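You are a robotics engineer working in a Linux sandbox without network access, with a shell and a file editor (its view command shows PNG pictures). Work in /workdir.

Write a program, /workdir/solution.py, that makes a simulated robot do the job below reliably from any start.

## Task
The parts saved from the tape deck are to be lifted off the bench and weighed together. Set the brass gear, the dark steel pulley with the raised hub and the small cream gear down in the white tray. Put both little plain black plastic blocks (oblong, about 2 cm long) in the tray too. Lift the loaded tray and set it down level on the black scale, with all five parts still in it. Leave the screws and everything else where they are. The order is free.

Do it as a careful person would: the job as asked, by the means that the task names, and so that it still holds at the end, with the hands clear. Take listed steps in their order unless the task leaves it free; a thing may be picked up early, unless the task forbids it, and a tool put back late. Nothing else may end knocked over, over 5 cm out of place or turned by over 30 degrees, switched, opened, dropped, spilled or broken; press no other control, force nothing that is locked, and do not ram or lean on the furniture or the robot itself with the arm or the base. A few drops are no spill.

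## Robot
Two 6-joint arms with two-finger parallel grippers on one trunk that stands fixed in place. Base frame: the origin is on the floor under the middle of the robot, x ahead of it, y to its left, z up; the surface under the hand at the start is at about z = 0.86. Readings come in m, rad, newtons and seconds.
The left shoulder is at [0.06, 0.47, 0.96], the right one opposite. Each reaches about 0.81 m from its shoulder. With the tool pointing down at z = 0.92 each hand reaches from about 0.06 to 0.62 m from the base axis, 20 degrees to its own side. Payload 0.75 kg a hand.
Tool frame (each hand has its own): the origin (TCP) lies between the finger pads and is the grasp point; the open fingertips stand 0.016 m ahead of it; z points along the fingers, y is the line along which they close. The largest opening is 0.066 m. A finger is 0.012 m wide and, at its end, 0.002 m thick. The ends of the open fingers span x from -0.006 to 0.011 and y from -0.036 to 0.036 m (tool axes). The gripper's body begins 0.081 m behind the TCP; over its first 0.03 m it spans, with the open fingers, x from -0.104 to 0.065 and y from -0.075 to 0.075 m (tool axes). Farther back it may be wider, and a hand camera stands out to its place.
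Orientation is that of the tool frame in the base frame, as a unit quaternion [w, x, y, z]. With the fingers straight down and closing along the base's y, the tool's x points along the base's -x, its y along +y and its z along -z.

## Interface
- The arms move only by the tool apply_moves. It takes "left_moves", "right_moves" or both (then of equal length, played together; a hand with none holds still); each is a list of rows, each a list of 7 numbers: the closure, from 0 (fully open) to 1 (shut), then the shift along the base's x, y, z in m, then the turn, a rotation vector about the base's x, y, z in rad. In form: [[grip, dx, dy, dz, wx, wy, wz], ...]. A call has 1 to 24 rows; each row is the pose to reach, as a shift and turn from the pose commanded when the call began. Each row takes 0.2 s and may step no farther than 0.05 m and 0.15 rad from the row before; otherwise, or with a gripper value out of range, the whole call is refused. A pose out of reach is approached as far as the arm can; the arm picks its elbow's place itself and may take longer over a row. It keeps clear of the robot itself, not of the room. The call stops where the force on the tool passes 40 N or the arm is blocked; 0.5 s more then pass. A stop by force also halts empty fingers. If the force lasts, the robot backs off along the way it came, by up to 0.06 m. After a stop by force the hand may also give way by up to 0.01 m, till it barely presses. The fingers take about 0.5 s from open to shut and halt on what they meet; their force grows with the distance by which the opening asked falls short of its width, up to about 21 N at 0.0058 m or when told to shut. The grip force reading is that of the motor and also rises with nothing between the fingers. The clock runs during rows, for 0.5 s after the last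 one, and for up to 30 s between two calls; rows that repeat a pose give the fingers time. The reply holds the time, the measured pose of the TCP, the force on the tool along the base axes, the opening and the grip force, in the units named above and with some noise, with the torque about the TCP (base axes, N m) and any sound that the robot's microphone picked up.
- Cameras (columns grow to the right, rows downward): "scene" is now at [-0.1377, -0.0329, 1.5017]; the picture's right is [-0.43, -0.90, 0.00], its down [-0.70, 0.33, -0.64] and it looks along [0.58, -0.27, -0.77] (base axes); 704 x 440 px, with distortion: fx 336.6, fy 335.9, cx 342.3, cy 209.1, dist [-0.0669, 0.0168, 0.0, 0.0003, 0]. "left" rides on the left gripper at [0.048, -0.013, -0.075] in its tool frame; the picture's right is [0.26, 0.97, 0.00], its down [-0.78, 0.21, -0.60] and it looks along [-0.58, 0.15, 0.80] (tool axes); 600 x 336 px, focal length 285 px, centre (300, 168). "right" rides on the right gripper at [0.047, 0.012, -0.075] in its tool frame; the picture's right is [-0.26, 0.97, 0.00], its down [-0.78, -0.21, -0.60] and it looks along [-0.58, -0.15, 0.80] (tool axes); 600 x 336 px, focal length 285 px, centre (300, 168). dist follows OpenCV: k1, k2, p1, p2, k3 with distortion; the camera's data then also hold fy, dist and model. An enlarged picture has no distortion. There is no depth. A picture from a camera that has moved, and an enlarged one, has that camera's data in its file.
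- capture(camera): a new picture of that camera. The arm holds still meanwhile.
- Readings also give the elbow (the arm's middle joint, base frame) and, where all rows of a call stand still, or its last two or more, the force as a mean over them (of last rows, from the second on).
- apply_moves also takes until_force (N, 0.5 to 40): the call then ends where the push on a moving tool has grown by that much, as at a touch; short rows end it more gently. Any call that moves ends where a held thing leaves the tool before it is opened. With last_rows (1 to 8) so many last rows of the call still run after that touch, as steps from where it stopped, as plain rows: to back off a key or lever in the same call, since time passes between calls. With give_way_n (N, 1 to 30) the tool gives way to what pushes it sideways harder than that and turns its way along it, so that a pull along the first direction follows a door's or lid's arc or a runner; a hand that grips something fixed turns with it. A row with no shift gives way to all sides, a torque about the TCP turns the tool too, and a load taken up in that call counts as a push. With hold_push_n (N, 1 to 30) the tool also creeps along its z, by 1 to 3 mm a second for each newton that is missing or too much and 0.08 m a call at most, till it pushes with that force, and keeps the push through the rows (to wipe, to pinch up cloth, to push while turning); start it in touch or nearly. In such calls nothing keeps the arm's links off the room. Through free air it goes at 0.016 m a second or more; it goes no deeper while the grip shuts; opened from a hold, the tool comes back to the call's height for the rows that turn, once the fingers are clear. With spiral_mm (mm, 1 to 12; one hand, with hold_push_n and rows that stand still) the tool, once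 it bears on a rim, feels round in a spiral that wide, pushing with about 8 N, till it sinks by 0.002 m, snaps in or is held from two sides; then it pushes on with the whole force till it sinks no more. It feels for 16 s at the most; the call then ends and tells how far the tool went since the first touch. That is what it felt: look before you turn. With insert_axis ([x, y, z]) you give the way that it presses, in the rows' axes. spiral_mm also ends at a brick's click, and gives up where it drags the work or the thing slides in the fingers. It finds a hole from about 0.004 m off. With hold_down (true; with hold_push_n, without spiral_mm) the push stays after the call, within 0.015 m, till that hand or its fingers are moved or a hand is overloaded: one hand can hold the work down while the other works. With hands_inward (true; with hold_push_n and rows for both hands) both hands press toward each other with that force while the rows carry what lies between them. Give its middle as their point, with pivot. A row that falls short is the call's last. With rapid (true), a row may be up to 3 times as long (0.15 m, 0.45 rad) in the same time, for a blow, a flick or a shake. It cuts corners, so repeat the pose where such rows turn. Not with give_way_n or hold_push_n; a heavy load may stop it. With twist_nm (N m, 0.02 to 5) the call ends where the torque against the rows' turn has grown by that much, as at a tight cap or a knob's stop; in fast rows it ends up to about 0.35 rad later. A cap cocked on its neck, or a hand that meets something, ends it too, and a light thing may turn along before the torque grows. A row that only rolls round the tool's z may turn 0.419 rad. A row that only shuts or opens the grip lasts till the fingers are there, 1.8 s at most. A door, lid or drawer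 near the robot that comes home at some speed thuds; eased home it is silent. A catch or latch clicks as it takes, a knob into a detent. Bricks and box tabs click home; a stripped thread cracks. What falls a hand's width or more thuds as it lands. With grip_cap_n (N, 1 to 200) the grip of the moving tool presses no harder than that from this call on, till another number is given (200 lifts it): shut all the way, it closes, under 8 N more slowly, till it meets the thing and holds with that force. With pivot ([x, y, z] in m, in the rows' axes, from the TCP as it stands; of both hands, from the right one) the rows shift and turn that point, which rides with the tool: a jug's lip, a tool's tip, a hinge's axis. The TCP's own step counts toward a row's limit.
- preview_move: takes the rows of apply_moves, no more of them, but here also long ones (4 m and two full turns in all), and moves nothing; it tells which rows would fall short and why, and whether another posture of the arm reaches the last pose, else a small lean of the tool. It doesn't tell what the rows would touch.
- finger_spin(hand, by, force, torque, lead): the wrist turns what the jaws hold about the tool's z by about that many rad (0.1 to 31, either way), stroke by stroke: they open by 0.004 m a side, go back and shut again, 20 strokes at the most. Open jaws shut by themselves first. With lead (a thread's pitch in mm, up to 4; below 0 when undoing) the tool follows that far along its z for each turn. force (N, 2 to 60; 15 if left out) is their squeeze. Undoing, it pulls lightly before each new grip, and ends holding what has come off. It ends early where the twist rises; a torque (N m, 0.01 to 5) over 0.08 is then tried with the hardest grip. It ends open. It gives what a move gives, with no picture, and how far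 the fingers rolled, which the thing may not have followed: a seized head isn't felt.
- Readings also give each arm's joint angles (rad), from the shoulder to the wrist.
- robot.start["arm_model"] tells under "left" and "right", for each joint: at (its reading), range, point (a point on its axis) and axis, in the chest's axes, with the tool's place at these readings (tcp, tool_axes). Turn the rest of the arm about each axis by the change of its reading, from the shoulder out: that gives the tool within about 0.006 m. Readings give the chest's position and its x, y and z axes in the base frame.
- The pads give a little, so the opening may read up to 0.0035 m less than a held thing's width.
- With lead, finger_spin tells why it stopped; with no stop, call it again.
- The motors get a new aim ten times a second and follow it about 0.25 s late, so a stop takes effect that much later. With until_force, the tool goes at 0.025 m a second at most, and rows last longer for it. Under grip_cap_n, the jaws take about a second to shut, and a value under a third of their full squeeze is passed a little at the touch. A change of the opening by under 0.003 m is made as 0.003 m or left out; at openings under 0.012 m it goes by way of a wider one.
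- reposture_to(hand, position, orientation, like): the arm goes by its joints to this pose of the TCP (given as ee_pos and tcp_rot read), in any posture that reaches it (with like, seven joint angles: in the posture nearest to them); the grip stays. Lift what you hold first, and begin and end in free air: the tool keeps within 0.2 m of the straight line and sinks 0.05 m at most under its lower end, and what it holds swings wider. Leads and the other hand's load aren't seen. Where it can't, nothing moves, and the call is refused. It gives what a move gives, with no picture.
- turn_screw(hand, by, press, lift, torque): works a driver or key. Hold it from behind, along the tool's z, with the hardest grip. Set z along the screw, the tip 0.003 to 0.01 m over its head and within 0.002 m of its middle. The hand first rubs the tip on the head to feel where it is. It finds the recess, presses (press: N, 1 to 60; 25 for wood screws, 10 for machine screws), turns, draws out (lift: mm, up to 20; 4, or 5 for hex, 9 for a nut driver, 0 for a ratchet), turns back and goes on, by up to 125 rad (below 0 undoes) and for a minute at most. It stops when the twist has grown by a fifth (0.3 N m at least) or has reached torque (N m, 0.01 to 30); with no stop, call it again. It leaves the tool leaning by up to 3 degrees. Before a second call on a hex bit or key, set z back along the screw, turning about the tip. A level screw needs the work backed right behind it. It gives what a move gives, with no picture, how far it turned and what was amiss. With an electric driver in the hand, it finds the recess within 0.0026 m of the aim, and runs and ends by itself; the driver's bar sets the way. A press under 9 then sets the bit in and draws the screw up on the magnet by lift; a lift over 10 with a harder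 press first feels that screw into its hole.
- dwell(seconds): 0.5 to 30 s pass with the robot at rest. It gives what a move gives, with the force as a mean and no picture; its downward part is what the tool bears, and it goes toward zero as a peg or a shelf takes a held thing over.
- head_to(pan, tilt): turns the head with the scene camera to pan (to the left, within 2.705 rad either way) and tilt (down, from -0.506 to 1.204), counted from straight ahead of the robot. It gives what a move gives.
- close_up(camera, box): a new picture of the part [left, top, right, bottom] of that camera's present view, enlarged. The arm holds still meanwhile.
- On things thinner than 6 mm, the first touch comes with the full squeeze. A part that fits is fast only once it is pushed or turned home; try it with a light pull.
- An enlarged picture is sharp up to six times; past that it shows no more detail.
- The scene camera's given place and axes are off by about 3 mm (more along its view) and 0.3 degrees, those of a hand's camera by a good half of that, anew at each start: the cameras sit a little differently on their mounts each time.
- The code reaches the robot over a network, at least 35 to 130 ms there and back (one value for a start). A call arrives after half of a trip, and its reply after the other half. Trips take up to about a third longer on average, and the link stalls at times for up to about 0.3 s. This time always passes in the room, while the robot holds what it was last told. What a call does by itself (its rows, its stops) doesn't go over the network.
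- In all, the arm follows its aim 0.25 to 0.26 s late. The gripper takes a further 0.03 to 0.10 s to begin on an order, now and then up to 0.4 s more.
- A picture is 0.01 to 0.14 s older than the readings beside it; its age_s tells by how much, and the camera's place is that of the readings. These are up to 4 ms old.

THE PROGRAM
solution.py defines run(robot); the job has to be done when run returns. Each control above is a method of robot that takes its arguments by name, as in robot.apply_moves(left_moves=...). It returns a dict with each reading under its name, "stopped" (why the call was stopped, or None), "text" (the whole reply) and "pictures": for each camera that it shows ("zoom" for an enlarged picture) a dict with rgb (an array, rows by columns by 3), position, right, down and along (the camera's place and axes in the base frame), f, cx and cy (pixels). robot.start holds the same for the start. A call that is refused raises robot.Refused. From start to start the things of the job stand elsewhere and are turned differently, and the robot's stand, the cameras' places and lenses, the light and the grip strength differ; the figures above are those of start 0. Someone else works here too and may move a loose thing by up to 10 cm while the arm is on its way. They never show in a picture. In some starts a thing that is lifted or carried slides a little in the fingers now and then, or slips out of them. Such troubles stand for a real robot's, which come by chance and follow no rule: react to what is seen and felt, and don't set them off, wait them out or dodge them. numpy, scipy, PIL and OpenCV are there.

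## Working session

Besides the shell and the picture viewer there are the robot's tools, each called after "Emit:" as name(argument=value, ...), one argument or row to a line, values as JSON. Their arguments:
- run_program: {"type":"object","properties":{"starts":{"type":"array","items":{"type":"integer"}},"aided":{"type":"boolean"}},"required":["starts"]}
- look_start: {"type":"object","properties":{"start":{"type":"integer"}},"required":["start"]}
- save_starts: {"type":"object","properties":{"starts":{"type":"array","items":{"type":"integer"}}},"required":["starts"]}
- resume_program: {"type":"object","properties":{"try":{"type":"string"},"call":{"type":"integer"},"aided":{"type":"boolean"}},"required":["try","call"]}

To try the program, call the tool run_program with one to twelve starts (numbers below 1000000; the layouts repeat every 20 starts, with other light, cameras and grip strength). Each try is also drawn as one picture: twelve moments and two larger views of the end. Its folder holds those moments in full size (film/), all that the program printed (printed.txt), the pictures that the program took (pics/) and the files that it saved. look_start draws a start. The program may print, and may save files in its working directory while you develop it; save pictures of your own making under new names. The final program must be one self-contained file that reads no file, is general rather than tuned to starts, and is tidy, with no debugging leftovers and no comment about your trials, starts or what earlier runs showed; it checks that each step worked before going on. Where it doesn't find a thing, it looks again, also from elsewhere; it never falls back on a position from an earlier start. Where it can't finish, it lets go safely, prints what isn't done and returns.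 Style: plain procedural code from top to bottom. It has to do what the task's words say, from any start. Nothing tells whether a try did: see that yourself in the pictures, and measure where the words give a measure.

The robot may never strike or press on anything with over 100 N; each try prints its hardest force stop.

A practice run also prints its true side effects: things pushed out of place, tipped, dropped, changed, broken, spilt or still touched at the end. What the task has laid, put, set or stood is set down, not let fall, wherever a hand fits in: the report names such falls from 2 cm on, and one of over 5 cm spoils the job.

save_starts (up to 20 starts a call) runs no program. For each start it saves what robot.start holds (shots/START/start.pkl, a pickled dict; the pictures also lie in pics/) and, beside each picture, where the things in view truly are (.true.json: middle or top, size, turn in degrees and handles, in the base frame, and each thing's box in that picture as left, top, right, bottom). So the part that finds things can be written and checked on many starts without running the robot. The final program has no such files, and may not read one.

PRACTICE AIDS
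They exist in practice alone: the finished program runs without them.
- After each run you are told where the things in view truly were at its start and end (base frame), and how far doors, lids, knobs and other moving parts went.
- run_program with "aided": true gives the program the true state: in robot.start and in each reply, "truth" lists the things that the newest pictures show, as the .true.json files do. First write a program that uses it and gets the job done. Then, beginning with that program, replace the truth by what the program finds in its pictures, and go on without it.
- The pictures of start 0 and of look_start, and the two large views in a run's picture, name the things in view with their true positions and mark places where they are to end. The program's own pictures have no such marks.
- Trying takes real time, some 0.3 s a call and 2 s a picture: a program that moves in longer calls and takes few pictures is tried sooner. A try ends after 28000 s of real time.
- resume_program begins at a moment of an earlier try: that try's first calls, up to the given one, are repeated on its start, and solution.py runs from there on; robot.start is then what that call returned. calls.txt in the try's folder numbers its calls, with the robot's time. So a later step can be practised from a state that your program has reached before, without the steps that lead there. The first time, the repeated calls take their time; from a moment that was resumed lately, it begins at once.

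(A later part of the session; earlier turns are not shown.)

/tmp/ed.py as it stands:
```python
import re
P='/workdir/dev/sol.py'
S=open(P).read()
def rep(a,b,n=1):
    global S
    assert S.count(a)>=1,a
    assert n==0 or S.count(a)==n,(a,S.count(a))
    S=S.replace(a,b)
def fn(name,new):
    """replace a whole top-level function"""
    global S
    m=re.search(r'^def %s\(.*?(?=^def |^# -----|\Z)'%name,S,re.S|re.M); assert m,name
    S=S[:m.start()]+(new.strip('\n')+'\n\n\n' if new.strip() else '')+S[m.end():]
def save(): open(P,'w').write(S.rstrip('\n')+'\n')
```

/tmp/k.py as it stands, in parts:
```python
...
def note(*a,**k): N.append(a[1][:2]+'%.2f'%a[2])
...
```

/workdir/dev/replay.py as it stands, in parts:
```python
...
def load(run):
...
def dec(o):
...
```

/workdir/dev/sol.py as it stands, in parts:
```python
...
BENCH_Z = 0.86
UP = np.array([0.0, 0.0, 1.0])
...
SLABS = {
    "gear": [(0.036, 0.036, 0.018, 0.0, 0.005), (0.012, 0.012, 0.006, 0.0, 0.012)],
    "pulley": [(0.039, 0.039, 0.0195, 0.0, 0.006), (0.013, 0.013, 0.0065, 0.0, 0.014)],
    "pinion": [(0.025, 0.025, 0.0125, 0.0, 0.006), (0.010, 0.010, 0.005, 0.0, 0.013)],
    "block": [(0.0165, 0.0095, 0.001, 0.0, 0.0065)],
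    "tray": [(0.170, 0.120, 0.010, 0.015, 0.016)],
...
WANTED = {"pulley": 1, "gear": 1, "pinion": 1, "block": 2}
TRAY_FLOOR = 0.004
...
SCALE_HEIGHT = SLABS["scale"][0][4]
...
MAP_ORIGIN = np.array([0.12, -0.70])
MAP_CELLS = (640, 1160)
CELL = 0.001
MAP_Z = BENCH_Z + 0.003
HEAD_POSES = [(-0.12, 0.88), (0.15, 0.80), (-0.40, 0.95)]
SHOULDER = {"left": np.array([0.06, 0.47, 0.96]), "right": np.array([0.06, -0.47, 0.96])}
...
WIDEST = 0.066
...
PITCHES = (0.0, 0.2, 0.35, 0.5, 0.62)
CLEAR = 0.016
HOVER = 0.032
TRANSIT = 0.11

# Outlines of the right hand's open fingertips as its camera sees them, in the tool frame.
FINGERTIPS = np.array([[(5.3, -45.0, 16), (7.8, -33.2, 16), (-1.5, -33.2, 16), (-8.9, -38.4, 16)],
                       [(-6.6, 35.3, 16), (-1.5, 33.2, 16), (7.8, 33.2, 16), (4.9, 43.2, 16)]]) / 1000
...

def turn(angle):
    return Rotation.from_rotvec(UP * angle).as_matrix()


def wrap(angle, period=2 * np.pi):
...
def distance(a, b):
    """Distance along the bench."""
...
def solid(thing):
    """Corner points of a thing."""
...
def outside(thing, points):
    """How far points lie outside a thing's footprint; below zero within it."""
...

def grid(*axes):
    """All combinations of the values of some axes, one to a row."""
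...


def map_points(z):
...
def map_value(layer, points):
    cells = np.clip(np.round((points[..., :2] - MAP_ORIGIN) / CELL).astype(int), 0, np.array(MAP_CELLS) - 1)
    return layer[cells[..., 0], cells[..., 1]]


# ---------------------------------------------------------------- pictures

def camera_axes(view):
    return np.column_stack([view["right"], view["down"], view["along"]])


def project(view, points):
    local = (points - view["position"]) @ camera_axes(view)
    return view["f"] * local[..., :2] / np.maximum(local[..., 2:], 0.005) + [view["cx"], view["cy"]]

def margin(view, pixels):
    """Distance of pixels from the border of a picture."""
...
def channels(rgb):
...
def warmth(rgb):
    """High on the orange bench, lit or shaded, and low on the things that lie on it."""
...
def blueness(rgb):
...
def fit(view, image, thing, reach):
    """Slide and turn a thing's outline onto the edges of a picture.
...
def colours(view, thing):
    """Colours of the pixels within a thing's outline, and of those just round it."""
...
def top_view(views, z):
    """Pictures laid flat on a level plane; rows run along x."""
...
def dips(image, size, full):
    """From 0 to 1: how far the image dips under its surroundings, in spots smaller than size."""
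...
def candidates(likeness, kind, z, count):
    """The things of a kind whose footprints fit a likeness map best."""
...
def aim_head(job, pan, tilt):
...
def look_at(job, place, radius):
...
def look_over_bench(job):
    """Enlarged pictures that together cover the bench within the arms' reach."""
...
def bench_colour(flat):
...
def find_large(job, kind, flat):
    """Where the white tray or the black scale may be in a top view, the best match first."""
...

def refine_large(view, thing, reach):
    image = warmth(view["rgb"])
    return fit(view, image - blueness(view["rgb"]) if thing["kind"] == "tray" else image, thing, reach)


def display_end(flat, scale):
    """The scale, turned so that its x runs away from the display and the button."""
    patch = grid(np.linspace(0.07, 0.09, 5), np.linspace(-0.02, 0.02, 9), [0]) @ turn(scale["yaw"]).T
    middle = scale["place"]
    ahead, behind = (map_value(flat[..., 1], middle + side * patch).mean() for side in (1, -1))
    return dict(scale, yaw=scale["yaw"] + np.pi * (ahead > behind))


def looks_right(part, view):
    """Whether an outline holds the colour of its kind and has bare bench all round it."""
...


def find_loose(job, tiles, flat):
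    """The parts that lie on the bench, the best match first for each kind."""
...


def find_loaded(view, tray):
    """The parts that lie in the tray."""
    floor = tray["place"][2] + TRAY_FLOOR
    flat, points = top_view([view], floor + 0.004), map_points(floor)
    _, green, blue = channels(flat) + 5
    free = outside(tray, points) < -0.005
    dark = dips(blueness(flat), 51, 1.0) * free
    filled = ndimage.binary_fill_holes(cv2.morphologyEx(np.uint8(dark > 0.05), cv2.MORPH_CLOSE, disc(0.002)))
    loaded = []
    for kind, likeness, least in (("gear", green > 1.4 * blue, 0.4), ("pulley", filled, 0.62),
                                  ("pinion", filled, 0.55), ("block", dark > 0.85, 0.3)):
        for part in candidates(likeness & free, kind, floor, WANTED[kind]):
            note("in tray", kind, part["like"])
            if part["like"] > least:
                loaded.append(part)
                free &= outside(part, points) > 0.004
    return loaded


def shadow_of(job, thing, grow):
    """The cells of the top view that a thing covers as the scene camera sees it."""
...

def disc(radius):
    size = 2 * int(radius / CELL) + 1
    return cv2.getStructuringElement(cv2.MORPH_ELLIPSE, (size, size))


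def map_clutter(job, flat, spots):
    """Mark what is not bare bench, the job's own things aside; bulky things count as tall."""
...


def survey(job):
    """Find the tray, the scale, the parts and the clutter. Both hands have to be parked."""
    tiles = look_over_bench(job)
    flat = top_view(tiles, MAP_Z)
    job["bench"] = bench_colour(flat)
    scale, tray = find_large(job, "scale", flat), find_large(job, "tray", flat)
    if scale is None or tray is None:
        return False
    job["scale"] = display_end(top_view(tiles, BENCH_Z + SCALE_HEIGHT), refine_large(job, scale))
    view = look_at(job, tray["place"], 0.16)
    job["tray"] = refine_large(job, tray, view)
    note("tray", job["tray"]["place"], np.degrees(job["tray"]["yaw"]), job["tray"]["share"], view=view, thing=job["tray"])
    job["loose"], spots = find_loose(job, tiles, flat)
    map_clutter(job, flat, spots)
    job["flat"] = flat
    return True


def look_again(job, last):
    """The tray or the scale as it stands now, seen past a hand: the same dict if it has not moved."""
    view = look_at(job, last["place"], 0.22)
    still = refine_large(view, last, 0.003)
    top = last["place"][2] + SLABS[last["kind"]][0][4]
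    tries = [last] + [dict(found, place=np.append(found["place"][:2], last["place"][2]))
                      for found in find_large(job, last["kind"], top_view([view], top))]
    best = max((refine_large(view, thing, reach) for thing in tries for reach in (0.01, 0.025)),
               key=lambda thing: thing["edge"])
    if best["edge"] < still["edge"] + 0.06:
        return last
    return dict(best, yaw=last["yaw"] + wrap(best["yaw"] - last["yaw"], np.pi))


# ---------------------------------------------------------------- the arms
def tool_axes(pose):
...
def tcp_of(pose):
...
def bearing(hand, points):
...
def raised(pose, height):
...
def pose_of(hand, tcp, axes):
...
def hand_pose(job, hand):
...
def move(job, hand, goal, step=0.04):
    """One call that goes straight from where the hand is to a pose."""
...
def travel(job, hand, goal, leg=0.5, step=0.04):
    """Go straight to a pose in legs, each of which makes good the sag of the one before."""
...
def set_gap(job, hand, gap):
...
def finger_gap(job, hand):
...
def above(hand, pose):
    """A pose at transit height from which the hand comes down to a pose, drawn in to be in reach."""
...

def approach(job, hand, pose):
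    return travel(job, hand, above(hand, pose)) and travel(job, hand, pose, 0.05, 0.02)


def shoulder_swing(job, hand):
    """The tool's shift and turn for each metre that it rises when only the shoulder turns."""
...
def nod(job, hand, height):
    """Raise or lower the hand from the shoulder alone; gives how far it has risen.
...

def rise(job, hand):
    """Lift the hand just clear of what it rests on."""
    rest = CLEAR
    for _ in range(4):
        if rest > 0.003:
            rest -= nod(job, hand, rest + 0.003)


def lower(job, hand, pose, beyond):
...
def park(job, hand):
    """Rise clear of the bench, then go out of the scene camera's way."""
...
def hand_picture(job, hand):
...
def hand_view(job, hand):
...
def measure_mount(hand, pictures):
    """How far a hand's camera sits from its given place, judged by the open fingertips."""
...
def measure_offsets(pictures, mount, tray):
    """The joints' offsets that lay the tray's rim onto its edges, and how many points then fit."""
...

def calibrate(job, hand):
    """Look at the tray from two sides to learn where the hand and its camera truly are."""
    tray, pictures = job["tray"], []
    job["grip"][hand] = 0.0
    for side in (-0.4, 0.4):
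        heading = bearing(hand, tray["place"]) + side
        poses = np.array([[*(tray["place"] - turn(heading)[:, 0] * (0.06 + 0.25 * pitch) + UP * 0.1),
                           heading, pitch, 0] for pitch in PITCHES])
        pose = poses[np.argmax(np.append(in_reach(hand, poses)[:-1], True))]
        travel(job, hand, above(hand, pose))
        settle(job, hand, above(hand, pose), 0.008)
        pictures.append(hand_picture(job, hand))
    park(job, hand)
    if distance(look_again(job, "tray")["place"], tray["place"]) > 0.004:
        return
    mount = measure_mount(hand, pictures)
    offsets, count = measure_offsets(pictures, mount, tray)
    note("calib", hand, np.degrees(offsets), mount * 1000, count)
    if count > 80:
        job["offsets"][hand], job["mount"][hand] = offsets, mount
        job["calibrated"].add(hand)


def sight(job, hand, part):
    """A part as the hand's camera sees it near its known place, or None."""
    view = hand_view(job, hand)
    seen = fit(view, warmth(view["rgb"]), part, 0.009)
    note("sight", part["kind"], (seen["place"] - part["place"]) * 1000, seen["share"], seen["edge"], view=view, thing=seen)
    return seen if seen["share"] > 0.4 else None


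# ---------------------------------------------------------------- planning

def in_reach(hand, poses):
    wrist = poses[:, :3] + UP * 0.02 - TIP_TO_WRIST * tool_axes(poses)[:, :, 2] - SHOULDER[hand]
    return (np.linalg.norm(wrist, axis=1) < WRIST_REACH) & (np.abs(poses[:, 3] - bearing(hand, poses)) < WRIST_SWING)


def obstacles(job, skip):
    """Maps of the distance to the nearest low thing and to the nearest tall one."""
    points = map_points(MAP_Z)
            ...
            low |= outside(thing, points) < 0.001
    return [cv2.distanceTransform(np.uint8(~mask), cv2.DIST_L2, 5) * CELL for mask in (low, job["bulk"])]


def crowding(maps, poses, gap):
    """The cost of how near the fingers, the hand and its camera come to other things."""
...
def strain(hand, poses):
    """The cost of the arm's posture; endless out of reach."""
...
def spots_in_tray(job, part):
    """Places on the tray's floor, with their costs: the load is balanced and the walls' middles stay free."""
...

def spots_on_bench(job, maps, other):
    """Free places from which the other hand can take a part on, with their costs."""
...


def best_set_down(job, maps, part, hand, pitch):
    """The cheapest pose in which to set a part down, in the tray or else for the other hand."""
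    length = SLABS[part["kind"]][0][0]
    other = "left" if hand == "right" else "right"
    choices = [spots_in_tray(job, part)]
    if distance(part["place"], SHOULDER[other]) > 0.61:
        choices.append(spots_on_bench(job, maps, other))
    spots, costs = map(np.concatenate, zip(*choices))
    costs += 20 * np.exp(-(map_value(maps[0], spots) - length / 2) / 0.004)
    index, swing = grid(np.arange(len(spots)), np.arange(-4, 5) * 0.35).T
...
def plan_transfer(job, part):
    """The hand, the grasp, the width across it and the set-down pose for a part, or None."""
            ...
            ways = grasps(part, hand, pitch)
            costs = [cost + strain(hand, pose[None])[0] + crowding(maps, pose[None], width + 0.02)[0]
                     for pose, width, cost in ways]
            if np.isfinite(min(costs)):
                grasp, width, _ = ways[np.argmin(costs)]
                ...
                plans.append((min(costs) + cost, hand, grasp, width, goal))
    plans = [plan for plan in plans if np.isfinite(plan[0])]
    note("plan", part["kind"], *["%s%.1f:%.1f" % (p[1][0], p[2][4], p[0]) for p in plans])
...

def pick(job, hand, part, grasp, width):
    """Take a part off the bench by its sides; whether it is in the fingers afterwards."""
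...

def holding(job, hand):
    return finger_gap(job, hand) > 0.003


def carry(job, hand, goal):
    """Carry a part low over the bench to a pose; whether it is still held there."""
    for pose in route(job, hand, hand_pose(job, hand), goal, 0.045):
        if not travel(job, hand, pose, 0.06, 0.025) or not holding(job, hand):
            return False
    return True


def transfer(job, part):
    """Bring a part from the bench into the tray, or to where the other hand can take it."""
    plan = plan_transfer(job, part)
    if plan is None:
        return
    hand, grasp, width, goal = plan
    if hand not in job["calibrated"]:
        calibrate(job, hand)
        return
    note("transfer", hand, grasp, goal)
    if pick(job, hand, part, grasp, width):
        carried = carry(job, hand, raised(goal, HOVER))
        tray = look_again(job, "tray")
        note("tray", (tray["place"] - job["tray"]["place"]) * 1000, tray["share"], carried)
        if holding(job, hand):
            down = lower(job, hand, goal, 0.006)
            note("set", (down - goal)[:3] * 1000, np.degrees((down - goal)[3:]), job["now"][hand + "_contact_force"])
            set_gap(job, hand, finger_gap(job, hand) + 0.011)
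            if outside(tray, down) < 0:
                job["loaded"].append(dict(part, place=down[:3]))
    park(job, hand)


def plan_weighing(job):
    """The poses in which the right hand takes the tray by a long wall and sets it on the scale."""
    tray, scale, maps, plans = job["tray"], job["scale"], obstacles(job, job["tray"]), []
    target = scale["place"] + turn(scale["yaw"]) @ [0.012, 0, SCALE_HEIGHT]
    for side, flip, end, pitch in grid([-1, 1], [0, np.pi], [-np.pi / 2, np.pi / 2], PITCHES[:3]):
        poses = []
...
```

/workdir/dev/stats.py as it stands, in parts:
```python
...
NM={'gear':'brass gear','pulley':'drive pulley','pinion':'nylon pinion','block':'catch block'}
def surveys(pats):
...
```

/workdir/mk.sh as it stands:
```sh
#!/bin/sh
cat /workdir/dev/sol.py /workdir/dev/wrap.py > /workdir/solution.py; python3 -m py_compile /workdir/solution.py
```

```bash
cd /workdir && cp dev/sol.py dev/sol_v1.py && cat > /tmp/e1.py <<'E'
exec(open('/tmp/ed.py').read())

rep('''def grid(*axes):''','''def apart(a, b):
    """How far the corners of a thing lie apart in two of its poses."""
    return distance(solid(a), solid(b)).max()


def carried_along(thing, old, new):
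    """A thing that lay on another, once that one has moved."""
    swing = new["yaw"] - old["yaw"]
    return dict(thing, place=new["place"] + turn(swing) @ (thing["place"] - old["place"]), yaw=thing["yaw"] + swing)


def count_of(things, kind):
    return sum(thing["kind"] == kind for thing in things)


def grid(*axes):''')
rep('''def turn(angle):
    return Rotation.from_rotvec(UP * angle).as_matrix()''','''def turn(angle):
    return Rotation.from_rotvec(np.multiply.outer(angle, UP)).as_matrix()''')
rep('''    return layer[cells[..., 0], cells[..., 1]]
''','''    return layer[cells[..., 0], cells[..., 1]]


def room_from(mask):
    """A map of the distance to the nearest marked cell."""
    return cv2.distanceTransform(np.uint8(~mask), cv2.DIST_L2, 5) * CELL


def disc(radius):
    size = 2 * int(radius / CELL) + 1
    return cv2.getStructuringElement(cv2.MORPH_ELLIPSE, (size, size))
''')
S=S.replace('''def disc(radius):
    size = 2 * int(radius / CELL) + 1
    return cv2.getStructuringElement(cv2.MORPH_ELLIPSE, (size, size))


def map_clutter''','def map_clutter')

fn('refine_large','''
def refine_large(view, thing, reach):
    if thing["kind"] == "scale":
        return fit(view, warmth(view["rgb"]), thing, reach)
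    on_bench = thing["place"][2] < MAP_Z
    return fit(view, on_bench * warmth(view["rgb"]) - blueness(view["rgb"]), thing, reach)
''')
fn('display_end','''
def display_end(flat, scale):
    """The scale, turned so that its x runs away from the display and the button."""
    patch = grid(np.linspace(0.07, 0.09, 5), np.linspace(-0.02, 0.02, 9), [0]) @ turn(scale["yaw"]).T
    ahead, behind = (map_value(flat[..., 1], scale["place"] + side * patch).mean() for side in (1, -1))
    return dict(scale, yaw=scale["yaw"] + np.pi * (ahead > behind))
''')
fn('looks_right','''
def looks_right(part, view, bench, newcomer):
    """Whether an outline holds the colour of its kind and has bare bench round it.

    Less is asked of a newcomer, which lies where the bench was bare at first."""
    within, around = colours(view, part)
    if len(within) < 10 or len(around) < 10:
        return False
    own, (red, green, blue) = np.median(within, axis=0), np.median(around, axis=0)
    warm = around[:, 0] - around[:, 1]
    part["clear"] = (warm > 0.55 * np.quantile(warm, 0.7)).mean()
    if not 0.10 < (red - green) / (red + green) < 0.36 or (green - blue) / (green + blue) < 0.13:
        return False
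    yellow = (own[1] - own[2]) / (own[1] + own[2] + 10)
    light = np.quantile(within[:, 1], 0.75)
    grace = 0.2 * newcomer
    merit = part["like"] + part["share"] + part["clear"] + 2 * grace
    return {"gear": merit > 2.55 and yellow > 0.27,
            "pulley": merit > 2.6 and yellow < 0.24 and part["edge"] + grace > 0.73,
            "pinion": merit > 2.6 and light > 0.47 * red,
            "block": merit > 2.68 and part["like"] + grace > 0.82 and light < 0.35 * bench[0]}[part["kind"]]
''')
fn('find_loose','''
def failed_grasps(job, part):
    return [grasp for grasp in job["failed"] if distance(grasp, part["place"]) < 0.012]


def find_loose(job, views, flat):
    """Add to the job the parts still to be fetched that lie on the bench in some pictures."""
    warm, bench, loose = warmth(flat), bench_colour(flat), job["loose"]
    large, small = dips(warm, 51, 0.5), dips(warm, 21, 0.7)
    images = [warmth(view["rgb"]) for view in views]
    for kind in WANTED:
        wanted = WANTED[kind] - min(count_of(job["loaded"], kind), count_of(job["fetched"], kind))
        found = []
        for part in candidates(small if kind == "block" else large, kind, BENCH_Z, 14 if kind == "block" else 6):
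            k = np.argmax([margin(view, project(view, part["place"])) for view in views])
            part = fit(views[k], images[k], part, 0.004)
            if looks_right(part, views[k], bench, map_value(job["bare"], part["place"])):
                found.append(part)
        for part in sorted(found, key=lambda p: -(p["like"] + p["edge"] + p["clear"])):
            if (count_of(loose, kind) < wanted and len(failed_grasps(job, part)) < 4
                    and all(outside(other, part["place"]) > 0.003 for other in loose + [job["tray"]])):
                loose.append(part)
''')
fn('find_loaded','''
def find_loaded(view, tray):
    """The parts that lie in the tray."""
    floor = tray["place"][2] + TRAY_FLOOR
    flat, points = top_view([view], floor + 0.004), map_points(floor)
    _, green, blue = channels(flat) + 5
    free = outside(tray, points) < -0.005
    dark = dips(blueness(flat), 51, 1.0) * free
    filled = ndimage.binary_fill_holes(cv2.morphologyEx(np.uint8(dark > 0.05), cv2.MORPH_CLOSE, disc(0.002)))
    loaded = []
    for kind, likeness, least in (("gear", green > 1.4 * blue, 0.4), ("pulley", filled, 0.5),
                                  ("pinion", filled, 0.45), ("block", dark > 0.85, 0.3), ("block", dark > 0.85, 0.3)):
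        part = candidates(likeness & free, kind, floor, 1)[0]
        note("in tray", kind, part["like"])
        if part["like"] > least:
            loaded.append(part)
            free &= outside(part, points) > 0.004
    return loaded
''')
fn('map_clutter','''
def map_marks(job):
    """Mark what is not bare bench, and find the bench's near edge."""
    red, green, blue = channels(job["flat"]) + 4
    bench = job["bench"]
    hue = (red - green) / (red + green) / ((bench[0] - bench[1]) / (bench[0] + bench[1]))
    yellow = (green - blue) / (green + blue) / ((bench[1] - bench[2]) / (bench[1] + bench[2]))
    odd = (hue < 0.6) | (hue > 1.9) | (yellow < 0.4)
    job["marks"] = odd | (dips(warmth(job["flat"]), 21, 0.5) > 0.7)
    job["bench_edge"] = MAP_ORIGIN[0] + CELL * np.argmax(odd.mean(axis=1) < 0.5)
    job.setdefault("bare", room_from(job["marks"]) > 0.008)


def map_clutter(job):
    """Mark the things that are no part of the job; bulky ones count as tall."""
    clutter = job["marks"] & (map_points(MAP_Z)[..., 0] > job["bench_edge"] + 0.012)
    for thing in [job["tray"], job["scale"]] + job["loose"]:
        clutter &= ~shadow_of(job, thing, 0.006)
    bulk = cv2.morphologyEx(np.uint8(clutter), cv2.MORPH_CLOSE, disc(0.003))
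    bulk = cv2.morphologyEx(bulk, cv2.MORPH_OPEN, disc(0.022))
    job["clutter"] = clutter
    job["bulk"] = cv2.dilate(bulk, np.ones((28, 9)), anchor=(4, 0)) > 0
''')
fn('survey','''
def survey(job):
    """Find the tray, the scale and the parts, with both hands parked; whether tray and scale were seen."""
    tiles = look_over_bench(job)
    job["flat"] = top_view(tiles, MAP_Z)
    job["bench"] = bench_colour(job["flat"])
    trays, scales = find_large(job, "tray", job["flat"]), find_large(job, "scale", job["flat"])
    if trays and "scale" in job and outside(job["scale"], trays[0]["place"]) < 0.035:
        job["scale"] = look_again(job, job["scale"])
    elif trays and scales:
        scale = refine_large(look_at(job, scales[0]["place"], 0.2), scales[0], 0.025)
        job["scale"] = display_end(top_view(tiles, BENCH_Z + SCALE_HEIGHT), scale)
    else:
        return False
    tray = trays[0]
    tray["place"][2] += SCALE_HEIGHT * (outside(job["scale"], tray["place"]) < 0.035)
    view = look_at(job, tray["place"], 0.16)
    job["tray"] = refine_large(view, tray, 0.03)
    note("tray", job["tray"]["place"], np.degrees(job["tray"]["yaw"]), job["tray"]["edge"], view=view, thing=job["tray"])
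    job["loaded"], job["loose"] = find_loaded(view, job["tray"]), []
    map_marks(job)
    find_loose(job, tiles, job["flat"])
    return True
''')
fn('look_again','''
def look_again(job, last):
    """The tray or the scale as it stands now, seen past a hand: the same dict if it has not moved."""
    view = look_at(job, last["place"], 0.22)
    flat = top_view([view], last["place"][2] + SLABS[last["kind"]][0][4])
    tries = [last] + [dict(found, place=np.append(found["place"][:2], last["place"][2]))
                      for found in find_large(job, last["kind"], flat) if distance(found["place"], last["place"]) < 0.13]
    best = max((refine_large(view, thing, reach) for thing in tries for reach in (0.01, 0.025)),
               key=lambda thing: thing["edge"])
    best["yaw"] = last["yaw"] + wrap(best["yaw"] - last["yaw"], np.pi)
    still = refine_large(view, last, 0.004)
    note("again", last["kind"], apart(best, last) * 1000, best["edge"], still["edge"], view=view, thing=best)
    return best if best["edge"] > still["edge"] + 0.06 and apart(best, last) > 0.012 else last
''')
fn('rise','''
def rise(job, hand):
    """Lift the hand just clear of what it rests on."""
    rest = CLEAR
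    for slack in (0.018, 0.003, 0.003, 0.003):
        if rest > 0.003:
            rest -= nod(job, hand, rest + slack)
''')
fn('lower','''
def line_up(job, hand, pose):
    """At its present height, bring the hand onto the arc by which the shoulder lowers it to a pose."""
    for _ in range(5):
        now = hand_pose(job, hand)
        swing = max(now[2] - pose[2], 0.012) * shoulder_swing(job, hand)
        start = pose_of(hand, tcp_of(pose) + swing[:3], Rotation.from_rotvec(swing[3:]).as_matrix() @ tool_axes(pose))
        if near(now, start, 0.0025) or not move(job, hand, start, 0.01):
            break


def lower(job, hand, pose, beyond):
    """Bring the hand down to a pose, and at most so far beyond it, stopping at the first touch.

    It touches when it falls behind its command, once the play in the shoulder is taken up."""
    line_up(job, hand, pose)
    top = height = hand_pose(job, hand)[2] - pose[2]
    behind, allowed = 0.0, 0.045
    while height + beyond > 0.001 and behind < allowed:
        step = min(np.clip(height - 0.005, 0.003, 0.01), height + beyond)
        sunk = -nod(job, hand, -step)
        height, behind = height - sunk, behind + step - sunk
        if job["now"]["stopped"]:
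            break
        if sunk > 0.6 * step and top - height > 0.006:
            behind, allowed = 0.0, 0.012
        if allowed < 0.045 and height < 0.005:
            allowed = 0.004
    return hand_pose(job, hand)
''')
fn('settle','''
def near(pose, goal, tolerance):
    error = np.abs(pose - goal)
    return error[:3].max() < tolerance and error[3:].max() < 10 * tolerance


def settle(job, hand, goal, tolerance):
    """Close in on a pose until the readings agree with it."""
    for _ in range(5):
        if near(hand_pose(job, hand), goal, tolerance) or not move(job, hand, goal, 0.02):
            break
''')
fn('approach','''
def approach(job, hand, pose, gap):
    """Open the fingers to a gap and come to hover over a pose; whether the hand got there."""
    job["grip"][hand] = 1 - gap / WIDEST
    hover = raised(pose, HOVER)
    if travel(job, hand, above(hand, hover)) and travel(job, hand, hover, 0.05, 0.02):
        settle(job, hand, hover, 0.004)
    return near(hand_pose(job, hand), hover, 0.012)
''')
fn('calibrate','''
def calibrate(job, hand):
    """Look at the tray from two sides to learn where the hand and its camera truly are.

    Gives whether the hand may go on; after three looks in vain it has to trust its readings."""
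    if job["looks_left"][hand] == 0:
        return True
    job["looks_left"][hand] -= 1
    job["grip"][hand] = 0.0
    tray, pictures = job["tray"], []
    for side in (-0.4, 0.4):
        heading = bearing(hand, tray["place"]) + side
        poses = np.array([[*(tray["place"] - turn(heading)[:, 0] * (0.06 + 0.25 * pitch) + UP * 0.1),
                           heading, pitch, 0] for pitch in PITCHES])
        pose = above(hand, poses[np.argmax(np.append(in_reach(hand, poses)[:-1], True))])
        travel(job, hand, pose)
        settle(job, hand, pose, 0.008)
        pictures.append(hand_picture(job, hand))
    park(job, hand)
    if look_again(job, tray) is not tray:
        return False
    mount = measure_mount(hand, pictures)
    offsets, count = measure_offsets(pictures, mount, tray)
    note("calib", hand, np.degrees(offsets), mount * 1000, count)
    if count < 80:
        return False
    job["offsets"][hand], job["mount"][hand], job["looks_left"][hand] = offsets, mount, 0
    return True


def search_by_hand(job):
    """Look over the bench from close by, with each hand's camera, for parts not yet found."""
    for hand, side in (("left", 1), ("right", -1)):
        if job["loose"] or not calibrate(job, hand):
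            return
        job["grip"][hand] = 0.0
        for x, y, heading in ((0.20, 0.28, 0.0), (0.20, 0.08, 0.0), (0.36, 0.08, 0.0), (0.46, 0.12, -1.57)):
            if job["loose"] or not travel(job, hand, above(hand, np.array([x, side * y, 0, side * heading, 0, 0]))):
                break
            view = hand_view(job, hand)
            find_loose(job, [view], top_view([view], MAP_Z))
            note("search", hand, len(job["loose"]), view=view)
        park(job, hand)
''')
rep('''    return [cv2.distanceTransform(np.uint8(~mask), cv2.DIST_L2, 5) * CELL for mask in (low, job["bulk"])]''',
    '''    return room_from(low), room_from(job["bulk"])''')
fn('spots_on_bench','''
def spots_on_bench(job, maps, part, hand):
    """Free places from which the other hand can take a part on, with their costs."""
    shoulder = SHOULDER["left" if hand == "right" else "right"]
    spots = grid(np.arange(job["bench_edge"] + 0.05, 0.5, 0.015), np.arange(-0.2, 0.2, 0.015), [BENCH_Z])
    spots = spots[(outside(job["tray"], spots) > 0.03) & (distance(spots, shoulder) < 0.6)]
    cost = 8 + 15 * np.maximum(distance(spots, shoulder) - 0.54, 0) + 30 * (distance(part["place"], shoulder) < 0.61)
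    return spots, cost + 40 * np.maximum(0.06 - np.minimum(*(map_value(layer, spots) for layer in maps)), 0)
''')
rep('''    other = "left" if hand == "right" else "right"
    choices = [spots_in_tray(job, part)]
    if distance(part["place"], SHOULDER[other]) > 0.61:
        choices.append(spots_on_bench(job, maps, other))
    spots, costs = map(np.concatenate, zip(*choices))
''','''    spots, costs = map(np.concatenate, zip(spots_in_tray(job, part), spots_on_bench(job, maps, part, hand)))
''')
rep('''            costs = [cost + strain(hand, pose[None])[0] + crowding(maps, pose[None], width + 0.02)[0]
                     for pose, width, cost in ways]''','''            costs = [cost + strain(hand, pose[None])[0] + crowding(maps, pose[None], width + 0.02)[0]
                     + 2 * sum(abs(wrap(pose[3] - old[3], np.pi)) < 0.2 for old in failed_grasps(job, part))
                     for pose, width, cost in ways]''')
rep('''    plans = [plan for plan in plans if np.isfinite(plan[0])]''','''    plans = [plan for plan in plans if plan[0] < 36]''')
fn('route','''
def spot_on_scale(scale):
    """The middle of the scale's plate, clear of the display and the button."""
    return scale["place"] + turn(scale["yaw"]) @ [0.012, 0, SCALE_HEIGHT]


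def on_scale(job):
    tray, scale = job["tray"], job["scale"]
    return (distance(tray["place"], spot_on_scale(scale)) < 0.022
            and abs(wrap(tray["yaw"] - scale["yaw"] - np.pi / 2, np.pi)) < 0.3)


def plan_weighing(job, hand):
    """The poses in which a hand takes the tray by a wall's middle and sets it on the scale, or None."""
    tray, scale, maps, plans = job["tray"], job["scale"], obstacles(job, job["tray"]), []
    for quarter, flip, end, pitch in grid(range(4), [0, np.pi], [-np.pi / 2, np.pi / 2], PITCHES):
        poses = []
        for place, yaw in ((tray["place"], tray["yaw"]), (spot_on_scale(scale), scale["yaw"] + end)):
            along = yaw + quarter * np.pi / 2
            wall = place + turn(along) @ [0, 0.084 if quarter % 2 else 0.059, TRAY_FLOOR]
            outward = bearing(hand, wall)
            poses.append([*wall, outward + wrap(along + flip - outward), pitch, 0])
        poses = np.array(poses)
        cost = strain(hand, poses).sum() + crowding(maps, poses[:1], TRAY_GAP)[0] + 4 * pitch + 6 * (quarter % 2)
        cost += 0.5 * abs(poses[1, 3] - poses[0, 3]) + 30 * max(0.28 - distance(poses, SHOULDER[hand]).min(), 0)
        plans.append((cost, *poses))
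    cost, grasp, goal = min(plans, key=lambda plan: plan[0])
    note("weigh", cost, grasp, goal)
    return (grasp, goal) if np.isfinite(cost) else None


def route(job, hand, goal, middle, radius):
    """A short way for a load at carrying height, over bare bench and clear of tall things.

    The load is a disc; its middle is given from the fingertips, in axes that turn with the heading."""
    start, tall, low, ways = hand_pose(job, hand), room_from(job["bulk"]), room_from(job["clutter"]), []
    farthest = distance([start, goal], SHOULDER[hand]).max()
    for share, dx, dy in grid([0.3, 0.5, 0.7], *[np.linspace(-0.12, 0.12, 13)] * 2):
        via = start + share * (goal - start) + [dx, dy, 0, 0, 0, 0]
        path = np.vstack([np.linspace(start, via, 15), np.linspace(via, goal, 15)])
        path = path[:, :3] + turn(path[:, 3]) @ middle
        risk = 400 * np.maximum(radius - map_value(tall, path), 0) + (map_value(low, path) < 0.015)
        risk += 5 * (path[:, 0] < job["bench_edge"] + 0.025)
        cost = distance(path[1:], path[:-1]) @ (1 + risk[1:]) + 0.01 * np.hypot(dx, dy)
        ways.append((cost + (distance(via, SHOULDER[hand]) > farthest), via))
    return min(ways, key=lambda way: way[0])[1], goal
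''')
i=S.index('def pick(job')
S=S[:i]+'''def holding(job, hand):
    return job["grip"][hand] == 1 and finger_gap(job, hand) > 0.0011


def carry(job, hand, goal, middle, radius):
    """Carry a load low over the bench to a pose; whether it got there in the fingers."""
    return all(travel(job, hand, pose, 0.06, 0.02) and holding(job, hand)
               for pose in route(job, hand, goal, middle, radius))


def set_down(job, hand, goal=None):
    """Lower what a hand holds until it stands, at a pose or else where it is, let go and park."""
    if holding(job, hand):
        if goal is None:
            goal = hand_pose(job, hand)
            goal[2] = BENCH_Z
        down = lower(job, hand, goal, 0.01)
        note("set", (down - goal)[:3] * 1000, np.degrees((down - goal)[3:]), job["now"][hand + "_contact_force"])
        set_gap(job, hand, max(finger_gap(job, hand) + 0.011, 0.018))
    park(job, hand)


def pick(job, hand, part, grasp, width):
    """Take a part off the bench by its sides; whether it is in the fingers afterwards."""
    seen = sight(job, hand, part) if approach(job, hand, grasp, width + 0.022) else None
    for _ in range(3):
        if seen is None:
            break
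        aim = np.array([*seen["place"], grasp[3] + seen["yaw"] - part["yaw"], *grasp[4:]])
        down = lower(job, hand, aim, 0.008)
        note("down", (down - aim)[:3] * 1000, np.degrees((down - aim)[3:]), job["now"][hand + "_contact_force"])
        seen = None if job["now"]["stopped"] or down[2] > BENCH_Z + 0.016 else sight(job, hand, seen)
        if seen is not None and np.all(np.abs((seen["place"] - down[:3]) @ turn(down[3])) < [0.0035, 0.005, 0.0045]):
            set_gap(job, hand, 0.0)
            note("gap", finger_gap(job, hand), width)
            if not holding(job, hand) or abs(finger_gap(job, hand) - width) > 0.007:
                set_gap(job, hand, width + 0.022)
                break
            rise(job, hand)
            move(job, hand, raised(down, HOVER), 0.01)
            break
        rise(job, hand)
    return holding(job, hand)


def transfer(job, part):
    """Bring a part from the bench into the tray, or to where the other hand can take it."""
    map_clutter(job)
    note("survey", *["%s %.3f %.3f," % (p["kind"], *p["place"][:2]) for p in job["loose"]], job=job)
    plan = plan_transfer(job, part)
    if plan is None:
        job["failed"].append(np.append(part["place"], np.zeros(3)))
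        return
    hand, grasp, width, goal = plan
    if not calibrate(job, hand):
        return
    note("transfer", hand, grasp, goal)
    if not pick(job, hand, part, grasp, width):
        job["failed"].append(grasp)
    for _ in range(4):
        if not holding(job, hand):
            break
        if carry(job, hand, raised(goal, HOVER), np.zeros(3), 0.045):
            tray = look_again(job, job["tray"])
            if tray is job["tray"]:
                job["fetched"] += [part] * int(outside(tray, goal) < 0)
                set_down(job, hand, goal)
                return
            job["tray"], job["loaded"] = tray, [carried_along(other, job["tray"], tray) for other in job["loaded"]]
            goal = best_set_down(job, obstacles(job, part), part, hand, goal[4])[1]
    set_down(job, hand)


def take_tray(job, hand, grasp):
    """Pinch the tray's wall and lift the tray; whether it is in the fingers afterwards."""
    tray = job["tray"]
    if not approach(job, hand, grasp, TRAY_GAP) or look_again(job, tray) is not tray:
        return False
    note("hover", view=hand_view(job, hand), thing=job["tray"])
    down = lower(job, hand, raised(grasp, 0.0015), tray["place"][2] - BENCH_Z)
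    note("down", (down - grasp)[:3] * 1000, np.degrees((down - grasp)[3:]), job["now"][hand + "_contact_force"])
    if down[2] > grasp[2] + 0.0065:
        return False
    set_gap(job, hand, 0.0)
    note("gap", finger_gap(job, hand))
    if not holding(job, hand) or finger_gap(job, hand) > 0.005:
        set_gap(job, hand, TRAY_GAP)
        return False
    rise(job, hand)
    settle(job, hand, raised(grasp, BENCH_Z + TRAY_LIFT - tray["place"][2]), 0.004)
    return holding(job, hand)


def weigh(job):
    """Carry the tray, low and level, onto the scale, which stands on the right hand's side."""
    hand = "right"
    map_clutter(job)
    plan = plan_weighing(job, hand)
    if plan is None or not calibrate(job, hand):
        return
    grasp, goal = plan
    middle = (job["tray"]["place"] - grasp[:3]) @ turn(grasp[3])
    take_tray(job, hand, grasp)
    for _ in range(4):
        if not holding(job, hand):
            break
        if carry(job, hand, raised(goal, TRAY_LIFT - SCALE_HEIGHT), middle, 0.115):
            scale = look_again(job, job["scale"])
            if scale is job["scale"]:
                set_down(job, hand, raised(goal, 0.0015))
                return
            moved = carried_along({"place": goal[:3], "yaw": goal[3]}, job["scale"], scale)
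            job["scale"], goal = scale, np.array([*moved["place"], moved["yaw"], *goal[4:]])
    set_down(job, hand)


def missing(job):
    return [kind for kind in WANTED for _ in range(WANTED[kind] - count_of(job["loaded"], kind))]


def work(job):
    """Look, do the next step and look again, until the job is seen to be done; gives what is not."""
    for hand in SHOULDER:
        park(job, hand)
    aim_head(job, *HEAD_POSES[0])
    looks = weighings = 0
    for rounds_left in range(30, -1, -1):
        seen = survey(job)
        if rounds_left == 0:
            break
        if seen and missing(job) and looks in (1, 2):
            search_by_hand(job)
        if seen and job["loose"]:
            transfer(job, min(job["loose"], key=lambda part: len(failed_grasps(job, part))))
        elif (not seen or missing(job)) and looks < len(HEAD_POSES):
            looks += 1
            aim_head(job, *HEAD_POSES[looks % len(HEAD_POSES)])
        elif seen and not on_scale(job) and weighings < 6:
            weighings += 1
            weigh(job)
        else:
            break
    if not seen:
        return ["the tray or the scale is not to be seen"]
    return (["a %s is not seen in the tray" % kind for kind in missing(job)]
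            + ["the tray does not stand on the middle of the scale"] * (not on_scale(job)))


def run(robot):
    job = {"robot": robot, "now": robot.start, "model": robot.start["arm_model"], "fetched": [], "failed": [],
           "grip": {hand: 0.0 for hand in SHOULDER}, "looks_left": {hand: 3 for hand in SHOULDER},
           "offsets": {hand: np.zeros(6) for hand in SHOULDER}, "mount": {hand: np.zeros(3) for hand in SHOULDER}}
    try:
        undone = work(job)
    except robot.Refused as refusal:
        undone = ["the robot refused a call (%s)" % refusal]
        for hand in SHOULDER:
            set_down(job, hand)
    print("Not done: " + "; ".join(undone) if undone else "The tray stands on the scale with all five parts in it.")
'''
rep('''TRANSIT = 0.11
''','''TRANSIT = 0.11
TRAY_GAP = 0.028
TRAY_LIFT = 0.042
''')
save()
E
python3 /tmp/e1.py && ./mk.sh && python3 -m pyflakes dev/sol.py 2>/dev/null | grep -v "undefined name 'note'"; git diff --no-index --stat dev/sol_v1.py dev/sol.py | tail -1; grep -n "refine_large" dev/sol_v1.py | head -3; python3 dev/replay.py 008_start1 2>&1 | cut -c1-150 | tail -30
```

```text
279:def refine_large(view, thing, reach):
390:    job["scale"] = display_end(top_view(tiles, BENCH_Z + SCALE_HEIGHT), refine_large(job, scale))
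392:    job["tray"] = refine_large(job, tray, view)
end of log 18 apply_moves
[12] tray [ 0.309 -0.077  0.86 ] 64.1 0.8888
[12] in tray gear 0
[12] in tray pulley 0.08408
[12] in tray pinion 0.1377
[12] in tray block 0.02013
[12] in tray block 0.02013
[12] survey pulley 0.325 0.196, gear 0.303 0.110, pinion 0.406 0.156, block 0.415 0.072, block 0.593 -0.125,
[12] plan pulley l0.0:5.0 l0.2:1.6 l0.3:2.2 l0.5:2.9 l0.6:3.5
[18] again tray 0.4336 0.9494 0.9484
[18] calib left [ 0.146  0.077  0.172  0.351  0.814 -0.044] [-0.889  0.222  2.778] 217
[18] transfer left [ 0.324  0.196  0.86  -0.804  0.2    0.   ] [ 0.318 -0.037  0.864 -1.45   0.2   -0.   ]
bash: git: command not found
```

```bash
cd /workdir && python3 - <<'E'
exec(open('/tmp/ed.py').read())
rep('''            transfer(job, min(job["loose"], key=lambda part: len(failed_grasps(job, part))))
''','''            looks = 0
            transfer(job, min(job["loose"], key=lambda part: len(failed_grasps(job, part))))
''')
save()
E
./mk.sh; cat > dev/first.py <<'E'
"""find_loose on first surveys against the truth"""
import sys; sys.path.insert(0,'/workdir/dev')
from stats import *
def note(*a,**k): pass
for r,tl,T in surveys(sys.argv[1:]):
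    job={'flat':top_view(tl,MAP_Z),'loose':[],'loaded':[],'fetched':[],'failed':[]}
    job['bench']=bench_colour(job['flat']); job['tray']=find_large(job,'tray',job['flat'])[0]; map_marks(job)
    WANTED.update(block=4,gear=2,pulley=2,pinion=2)
    find_loose(job,tl,job['flat'])
    out=[]
    for p in job['loose']:
        d=min([distance(t['centre'],p['place']) for t in T if t['name']==NM[p['kind']]] or [-1])
        out.append('%s%s %.2f/%.2f'%('' if 0<d<0.018 else 'FALSE%s'%p['place'][:2],p['kind'][:2],p['like'],p['like']+p['share']+p['clear']))
    print(r[4:],len(out),*out)
E
python3 dev/first.py '005_*' '008_*'
```

```text
start100 5 pu 0.89/2.89 ge 0.91/2.91 pi 0.91/2.91 bl 0.91/2.91 bl 0.88/2.83
start101 5 pu 0.86/2.86 ge 0.91/2.91 pi 0.92/2.92 bl 0.93/2.91 bl 0.93/2.93
start104 5 pu 0.89/2.89 ge 0.95/2.95 pi 0.94/2.94 bl 0.90/2.90 bl 0.89/2.89
start105 5 pu 0.86/2.86 ge 0.89/2.89 pi 0.90/2.90 bl 0.95/2.95 bl 0.90/2.90
start106 5 pu 0.85/2.85 ge 0.89/2.89 pi 0.92/2.92 bl 0.87/2.87 bl 0.94/2.92
start108 5 pu 0.82/2.82 ge 0.90/2.90 pi 0.91/2.91 bl 0.94/2.94 bl 0.87/2.87
start109 5 pu 0.89/2.87 ge 0.92/2.92 pi 0.91/2.91 bl 0.94/2.94 bl 0.88/2.77
start113 5 pu 0.87/2.87 ge 0.92/2.92 pi 0.92/2.92 bl 0.95/2.95 bl 0.88/2.88
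start115 5 pu 0.86/2.86 ge 0.91/2.91 pi 0.94/2.94 bl 0.94/2.94 bl 0.91/2.91
start116 5 pu 0.88/2.88 ge 0.92/2.92 pi 0.89/2.89 bl 0.97/2.97 bl 0.91/2.91
start1 5 pu 0.91/2.91 ge 0.95/2.95 pi 0.94/2.94 bl 0.93/2.92 bl 0.95/2.95
start2 5 pu 0.90/2.90 ge 0.85/2.70 pi 0.93/2.93 bl 0.91/2.91 bl 0.92/2.92
start3 5 pu 0.84/2.84 ge 0.83/2.70 pi 0.92/2.92 bl 0.92/2.92 bl 0.91/2.91
start7 5 pu 0.89/2.89 ge 0.92/2.92 pi 0.92/2.92 bl 0.93/2.93 bl 0.90/2.82
```

```bash
cd /workdir && cat > /tmp/k2.py <<'E'
import sys; sys.path.insert(0,'/workdir/dev')
from replay import *
exec(open('/workdir/dev/sol.py').read())
np.set_printoptions(suppress=True,linewidth=200,precision=1)
rng=np.random.default_rng(0); N=[]
def note(*a,**k): N.append(a)
NM={'gear':'brass gear','pulley':'drive pulley','pinion':'nylon pinion','block':'catch block'}
for r in sys.argv[1:]:
    start,log=load(r); Z=[i for i,l in enumerate(log) if l[0]=='close_up']; T={}
    for n,k,o in log:
        for t in o.get('truth',[]):
            if 'centre' in t: T[t['name']]=t
    job={'bench':np.array([185.,120,66])}
    t=T['parts scale']; sc=dict(kind='scale',place=np.array(t['centre'])-[0,0,.009],yaw=np.radians(t['yaw']+90))
    t=T['drip tray']; tr=dict(kind='tray',place=np.array(t['centre'])-[0,0,.008],yaw=np.radians(t['yaw']))
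    first=refine_large(dec(log[Z[7]][2])['pictures']['zoom'],sc,0.025)
    print(r,'first',(first['place']-sc['place'])*1000,'%.2f'%first['edge'])
    for i in Z[-2:]:
        v=dec(log[i][2])['pictures']['zoom']; look_at=lambda *a:v; out=[]
        for d in (0,0.02,0.05,0.05,0.09,0.09):
            a=rng.uniform(0,6.3); last=dict(first,place=first['place']+d*np.array([np.cos(a),np.sin(a),0]),yaw=first['yaw']+(d>0)*rng.uniform(-.3,.3))
            f=look_again(job,last); out.append('%.0f/%.0f(%.2f %.2f)'%(distance(f['place'],first['place'])*1000,np.degrees(wrap(f['yaw']-first['yaw'],np.pi)),*N[-1][3:5]))
        print('   ',*out)
    c=find_large(job,'tray',top_view([v],MAP_Z))[0]; c['place'][2]+=SCALE_HEIGHT; f=refine_large(v,c,0.03); N.clear(); L=find_loaded(v,f)
    print('    tray',(f['place']-tr['place'])*1000,'%.2f'%f['edge'],*['%s%.2f'%(a[1][:2],a[2]) for a in N])
    # hand pictures
    for i,(n,k,o) in enumerate(log[:90]):
        if n=='capture' and k['camera']!='scene' and log[i-1][2].get(k['camera']+'_finger_gap',0)>0.064:
            v=dec(o)['pictures'][k['camera']]; j={'loose':[],'loaded':[],'fetched':[],'failed':[],'bare':np.zeros(MAP_CELLS,bool),'tray':dict(tr,place=np.array([9,9,9.]))}
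            find_loose(j,[v],top_view([v],MAP_Z))
            vis=[t['name'].split()[-1][:3] for t in o['truth'] if t['name'] in NM.values()]
            print('    hand',i+1,vis,*['%s %.0f'%(p['kind'],1000*min([distance(t['centre'],p['place']) for t in o['truth'] if t['name']==NM[p['kind']]] or [-1])) for p in j['loose']])
E
python3 /tmp/k2.py 008_start1 008_start2 008_start3 008_start7
```

```text
008_start1 first [-9.8  3.1  0. ] 0.32
    0/0(0.37 0.37) 7/-0(0.37 0.17) 2/2(0.37 0.16) 35/-0(0.22 0.14) 165/3(0.15 0.05) 90/-17(0.17 0.12)
    0/0(0.39 0.37) 10/1(0.39 0.21) 10/1(0.39 0.06) 10/1(0.39 0.05) 10/1(0.39 0.04) 10/1(0.39 0.06)
    tray [-5.   4.9  0. ] 0.80 ge0.99 pu0.83 pi0.89 bl0.89 bl0.87
    hand 14 ['gea', 'pul', 'pin', 'blo', 'blo'] block 3
    hand 16 ['gea', 'pul', 'pin', 'blo', 'blo'] gear 2
    hand 74 ['gea', 'pul', 'pin', 'blo', 'blo'] block 27
    hand 76 ['gea', 'pul', 'pin', 'blo', 'blo'] gear 23 pinion 24 block 14
008_start2 first [-6.3  3.9  0. ] 0.38
    0/0(0.42 0.41) 2/1(0.41 0.14) 2/2(0.41 0.21) 2/2(0.41 0.21) 90/8(0.13 0.09) 90/-7(0.09 0.08)
    0/0(0.41 0.37) 9/1(0.41 0.34) 3/1(0.37 0.10) 50/-6(0.15 0.12) 52/-0(0.16 0.03) 77/8(0.13 0.05)
    tray [-2.3  3.6  0. ] 0.90 ge1.00 pu0.82 pi0.86 bl0.89 bl0.00
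    hand 14 ['gea', 'pul', 'pin', 'blo', 'blo']
    hand 16 ['gea', 'pul', 'pin', 'blo', 'blo'] pinion 10
    hand 76 ['gea', 'pul', 'pin', 'blo', 'blo'] pinion 31 block 19 block 26
    hand 78 ['gea', 'pul', 'pin', 'blo', 'blo'] gear 24 pinion 31 block 22
008_start3 first [-6.2  5.1  0. ] 0.36
    0/0(0.50 0.50) 9/-0(0.51 0.34) 40/-89(0.34 0.12) 3/0(0.50 0.05) 40/-89(0.34 0.04) 40/-89(0.34 0.04)
    0/0(0.52 0.52) 3/1(0.52 0.23) 3/1(0.52 0.19) 2/-0(0.52 0.07) 128/90(0.22 0.05) 128/90(0.22 0.06)
    tray [-2.8  0.4  0. ] 0.86 ge1.00 pu0.72 pi0.73 bl0.97 bl0.92
    hand 14 ['gea', 'pul', 'pin', 'blo', 'blo']
    hand 16 ['gea', 'pul', 'pin', 'blo', 'blo'] pulley 8 pinion 9 block 9
008_start7 first [-5.1 12.9  0. ] 0.26
    0/0(0.54 0.54) 5/1(0.54 0.25) 5/1(0.54 0.08) 32/-90(0.34 0.19) 32/-90(0.34 0.05) 32/-90(0.34 0.09)
    0/0(0.52 0.52) 5/0(0.52 0.16) 5/1(0.52 0.07) 5/1(0.52 0.07) 5/1(0.52 0.05) 5/1(0.52 0.03)
    tray [-0.6  7.9  0. ] 0.85 ge1.00 pu0.79 pi0.85 bl0.97 bl0.91
    hand 14 ['gea', 'pul', 'pin', 'blo', 'blo'] pinion 9 block 7
    hand 16 ['gea', 'pul', 'pin', 'blo', 'blo']
```

```bash
cd /workdir && python3 - <<'E'
exec(open('/tmp/ed.py').read())
fn('look_again','''
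def look_again(job, last):
    """The tray or the scale as it stands now, seen past a hand: the same dict if it has not moved."""
    view = look_at(job, last["place"], 0.22)
    flat = top_view([view], last["place"][2] + SLABS[last["kind"]][0][4])
    tries = [refine_large(view, last, reach) for reach in (0.01, 0.025)]
    for found in find_large(job, last["kind"], flat):
        if distance(found["place"], last["place"]) < 0.13:
            place = np.append(found["place"][:2], last["place"][2])
            turned = last["yaw"] + wrap(found["yaw"] - last["yaw"], np.pi)
            tries += [refine_large(view, dict(last, place=place, yaw=yaw), 0.025) for yaw in (last["yaw"], turned)]
    best, still = max(tries, key=lambda thing: thing["edge"]), refine_large(view, last, 0.004)
    note("again", last["kind"], apart(best, last) * 1000, best["edge"], still["edge"], view=view, thing=best)
    moved = apart(best, last) > 0.012 and (best["edge"] > still["edge"] + 0.06 or still["edge"] < 0.2)
    return best if moved else last
''')
fn('weigh','''
def weigh(job):
    """Carry the tray, low and level, onto the scale, which stands on the right hand's side."""
    hand = "right"
    map_clutter(job)
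    plan = plan_weighing(job, hand)
    if plan is None or not calibrate(job, hand):
        return
    grasp, goal = plan
    middle = (job["tray"]["place"] - grasp[:3]) @ turn(grasp[3])
    take_tray(job, hand, grasp)
    back, sure = hand_pose(job, hand), False
    for _ in range(4):
        if holding(job, hand) and carry(job, hand, raised(goal, TRAY_LIFT - SCALE_HEIGHT), middle, 0.115):
            if sure or look_again(job, job["scale"]) is job["scale"]:
                set_down(job, hand, raised(goal, 0.0015))
                return
            carry(job, hand, back, middle, 0.115)
            scale = look_again(job, job["scale"])
            moved = carried_along({"place": goal[:3], "yaw": goal[3]}, job["scale"], scale)
            sure, job["scale"], goal = scale is job["scale"], scale, np.array([*moved["place"], moved["yaw"], *goal[4:]])
    set_down(job, hand)
''')
save()
E
./mk.sh; python3 dev/replay.py 008_start1 2>&1 | cut -c1-150 | tail -3
```

```text
[18] calib left [ 0.146  0.077  0.172  0.351  0.814 -0.044] [-0.889  0.222  2.778] 217
[18] transfer left [ 0.324  0.196  0.86  -0.804  0.2    0.   ] [ 0.318 -0.037  0.864 -1.45   0.2   -0.   ]
```

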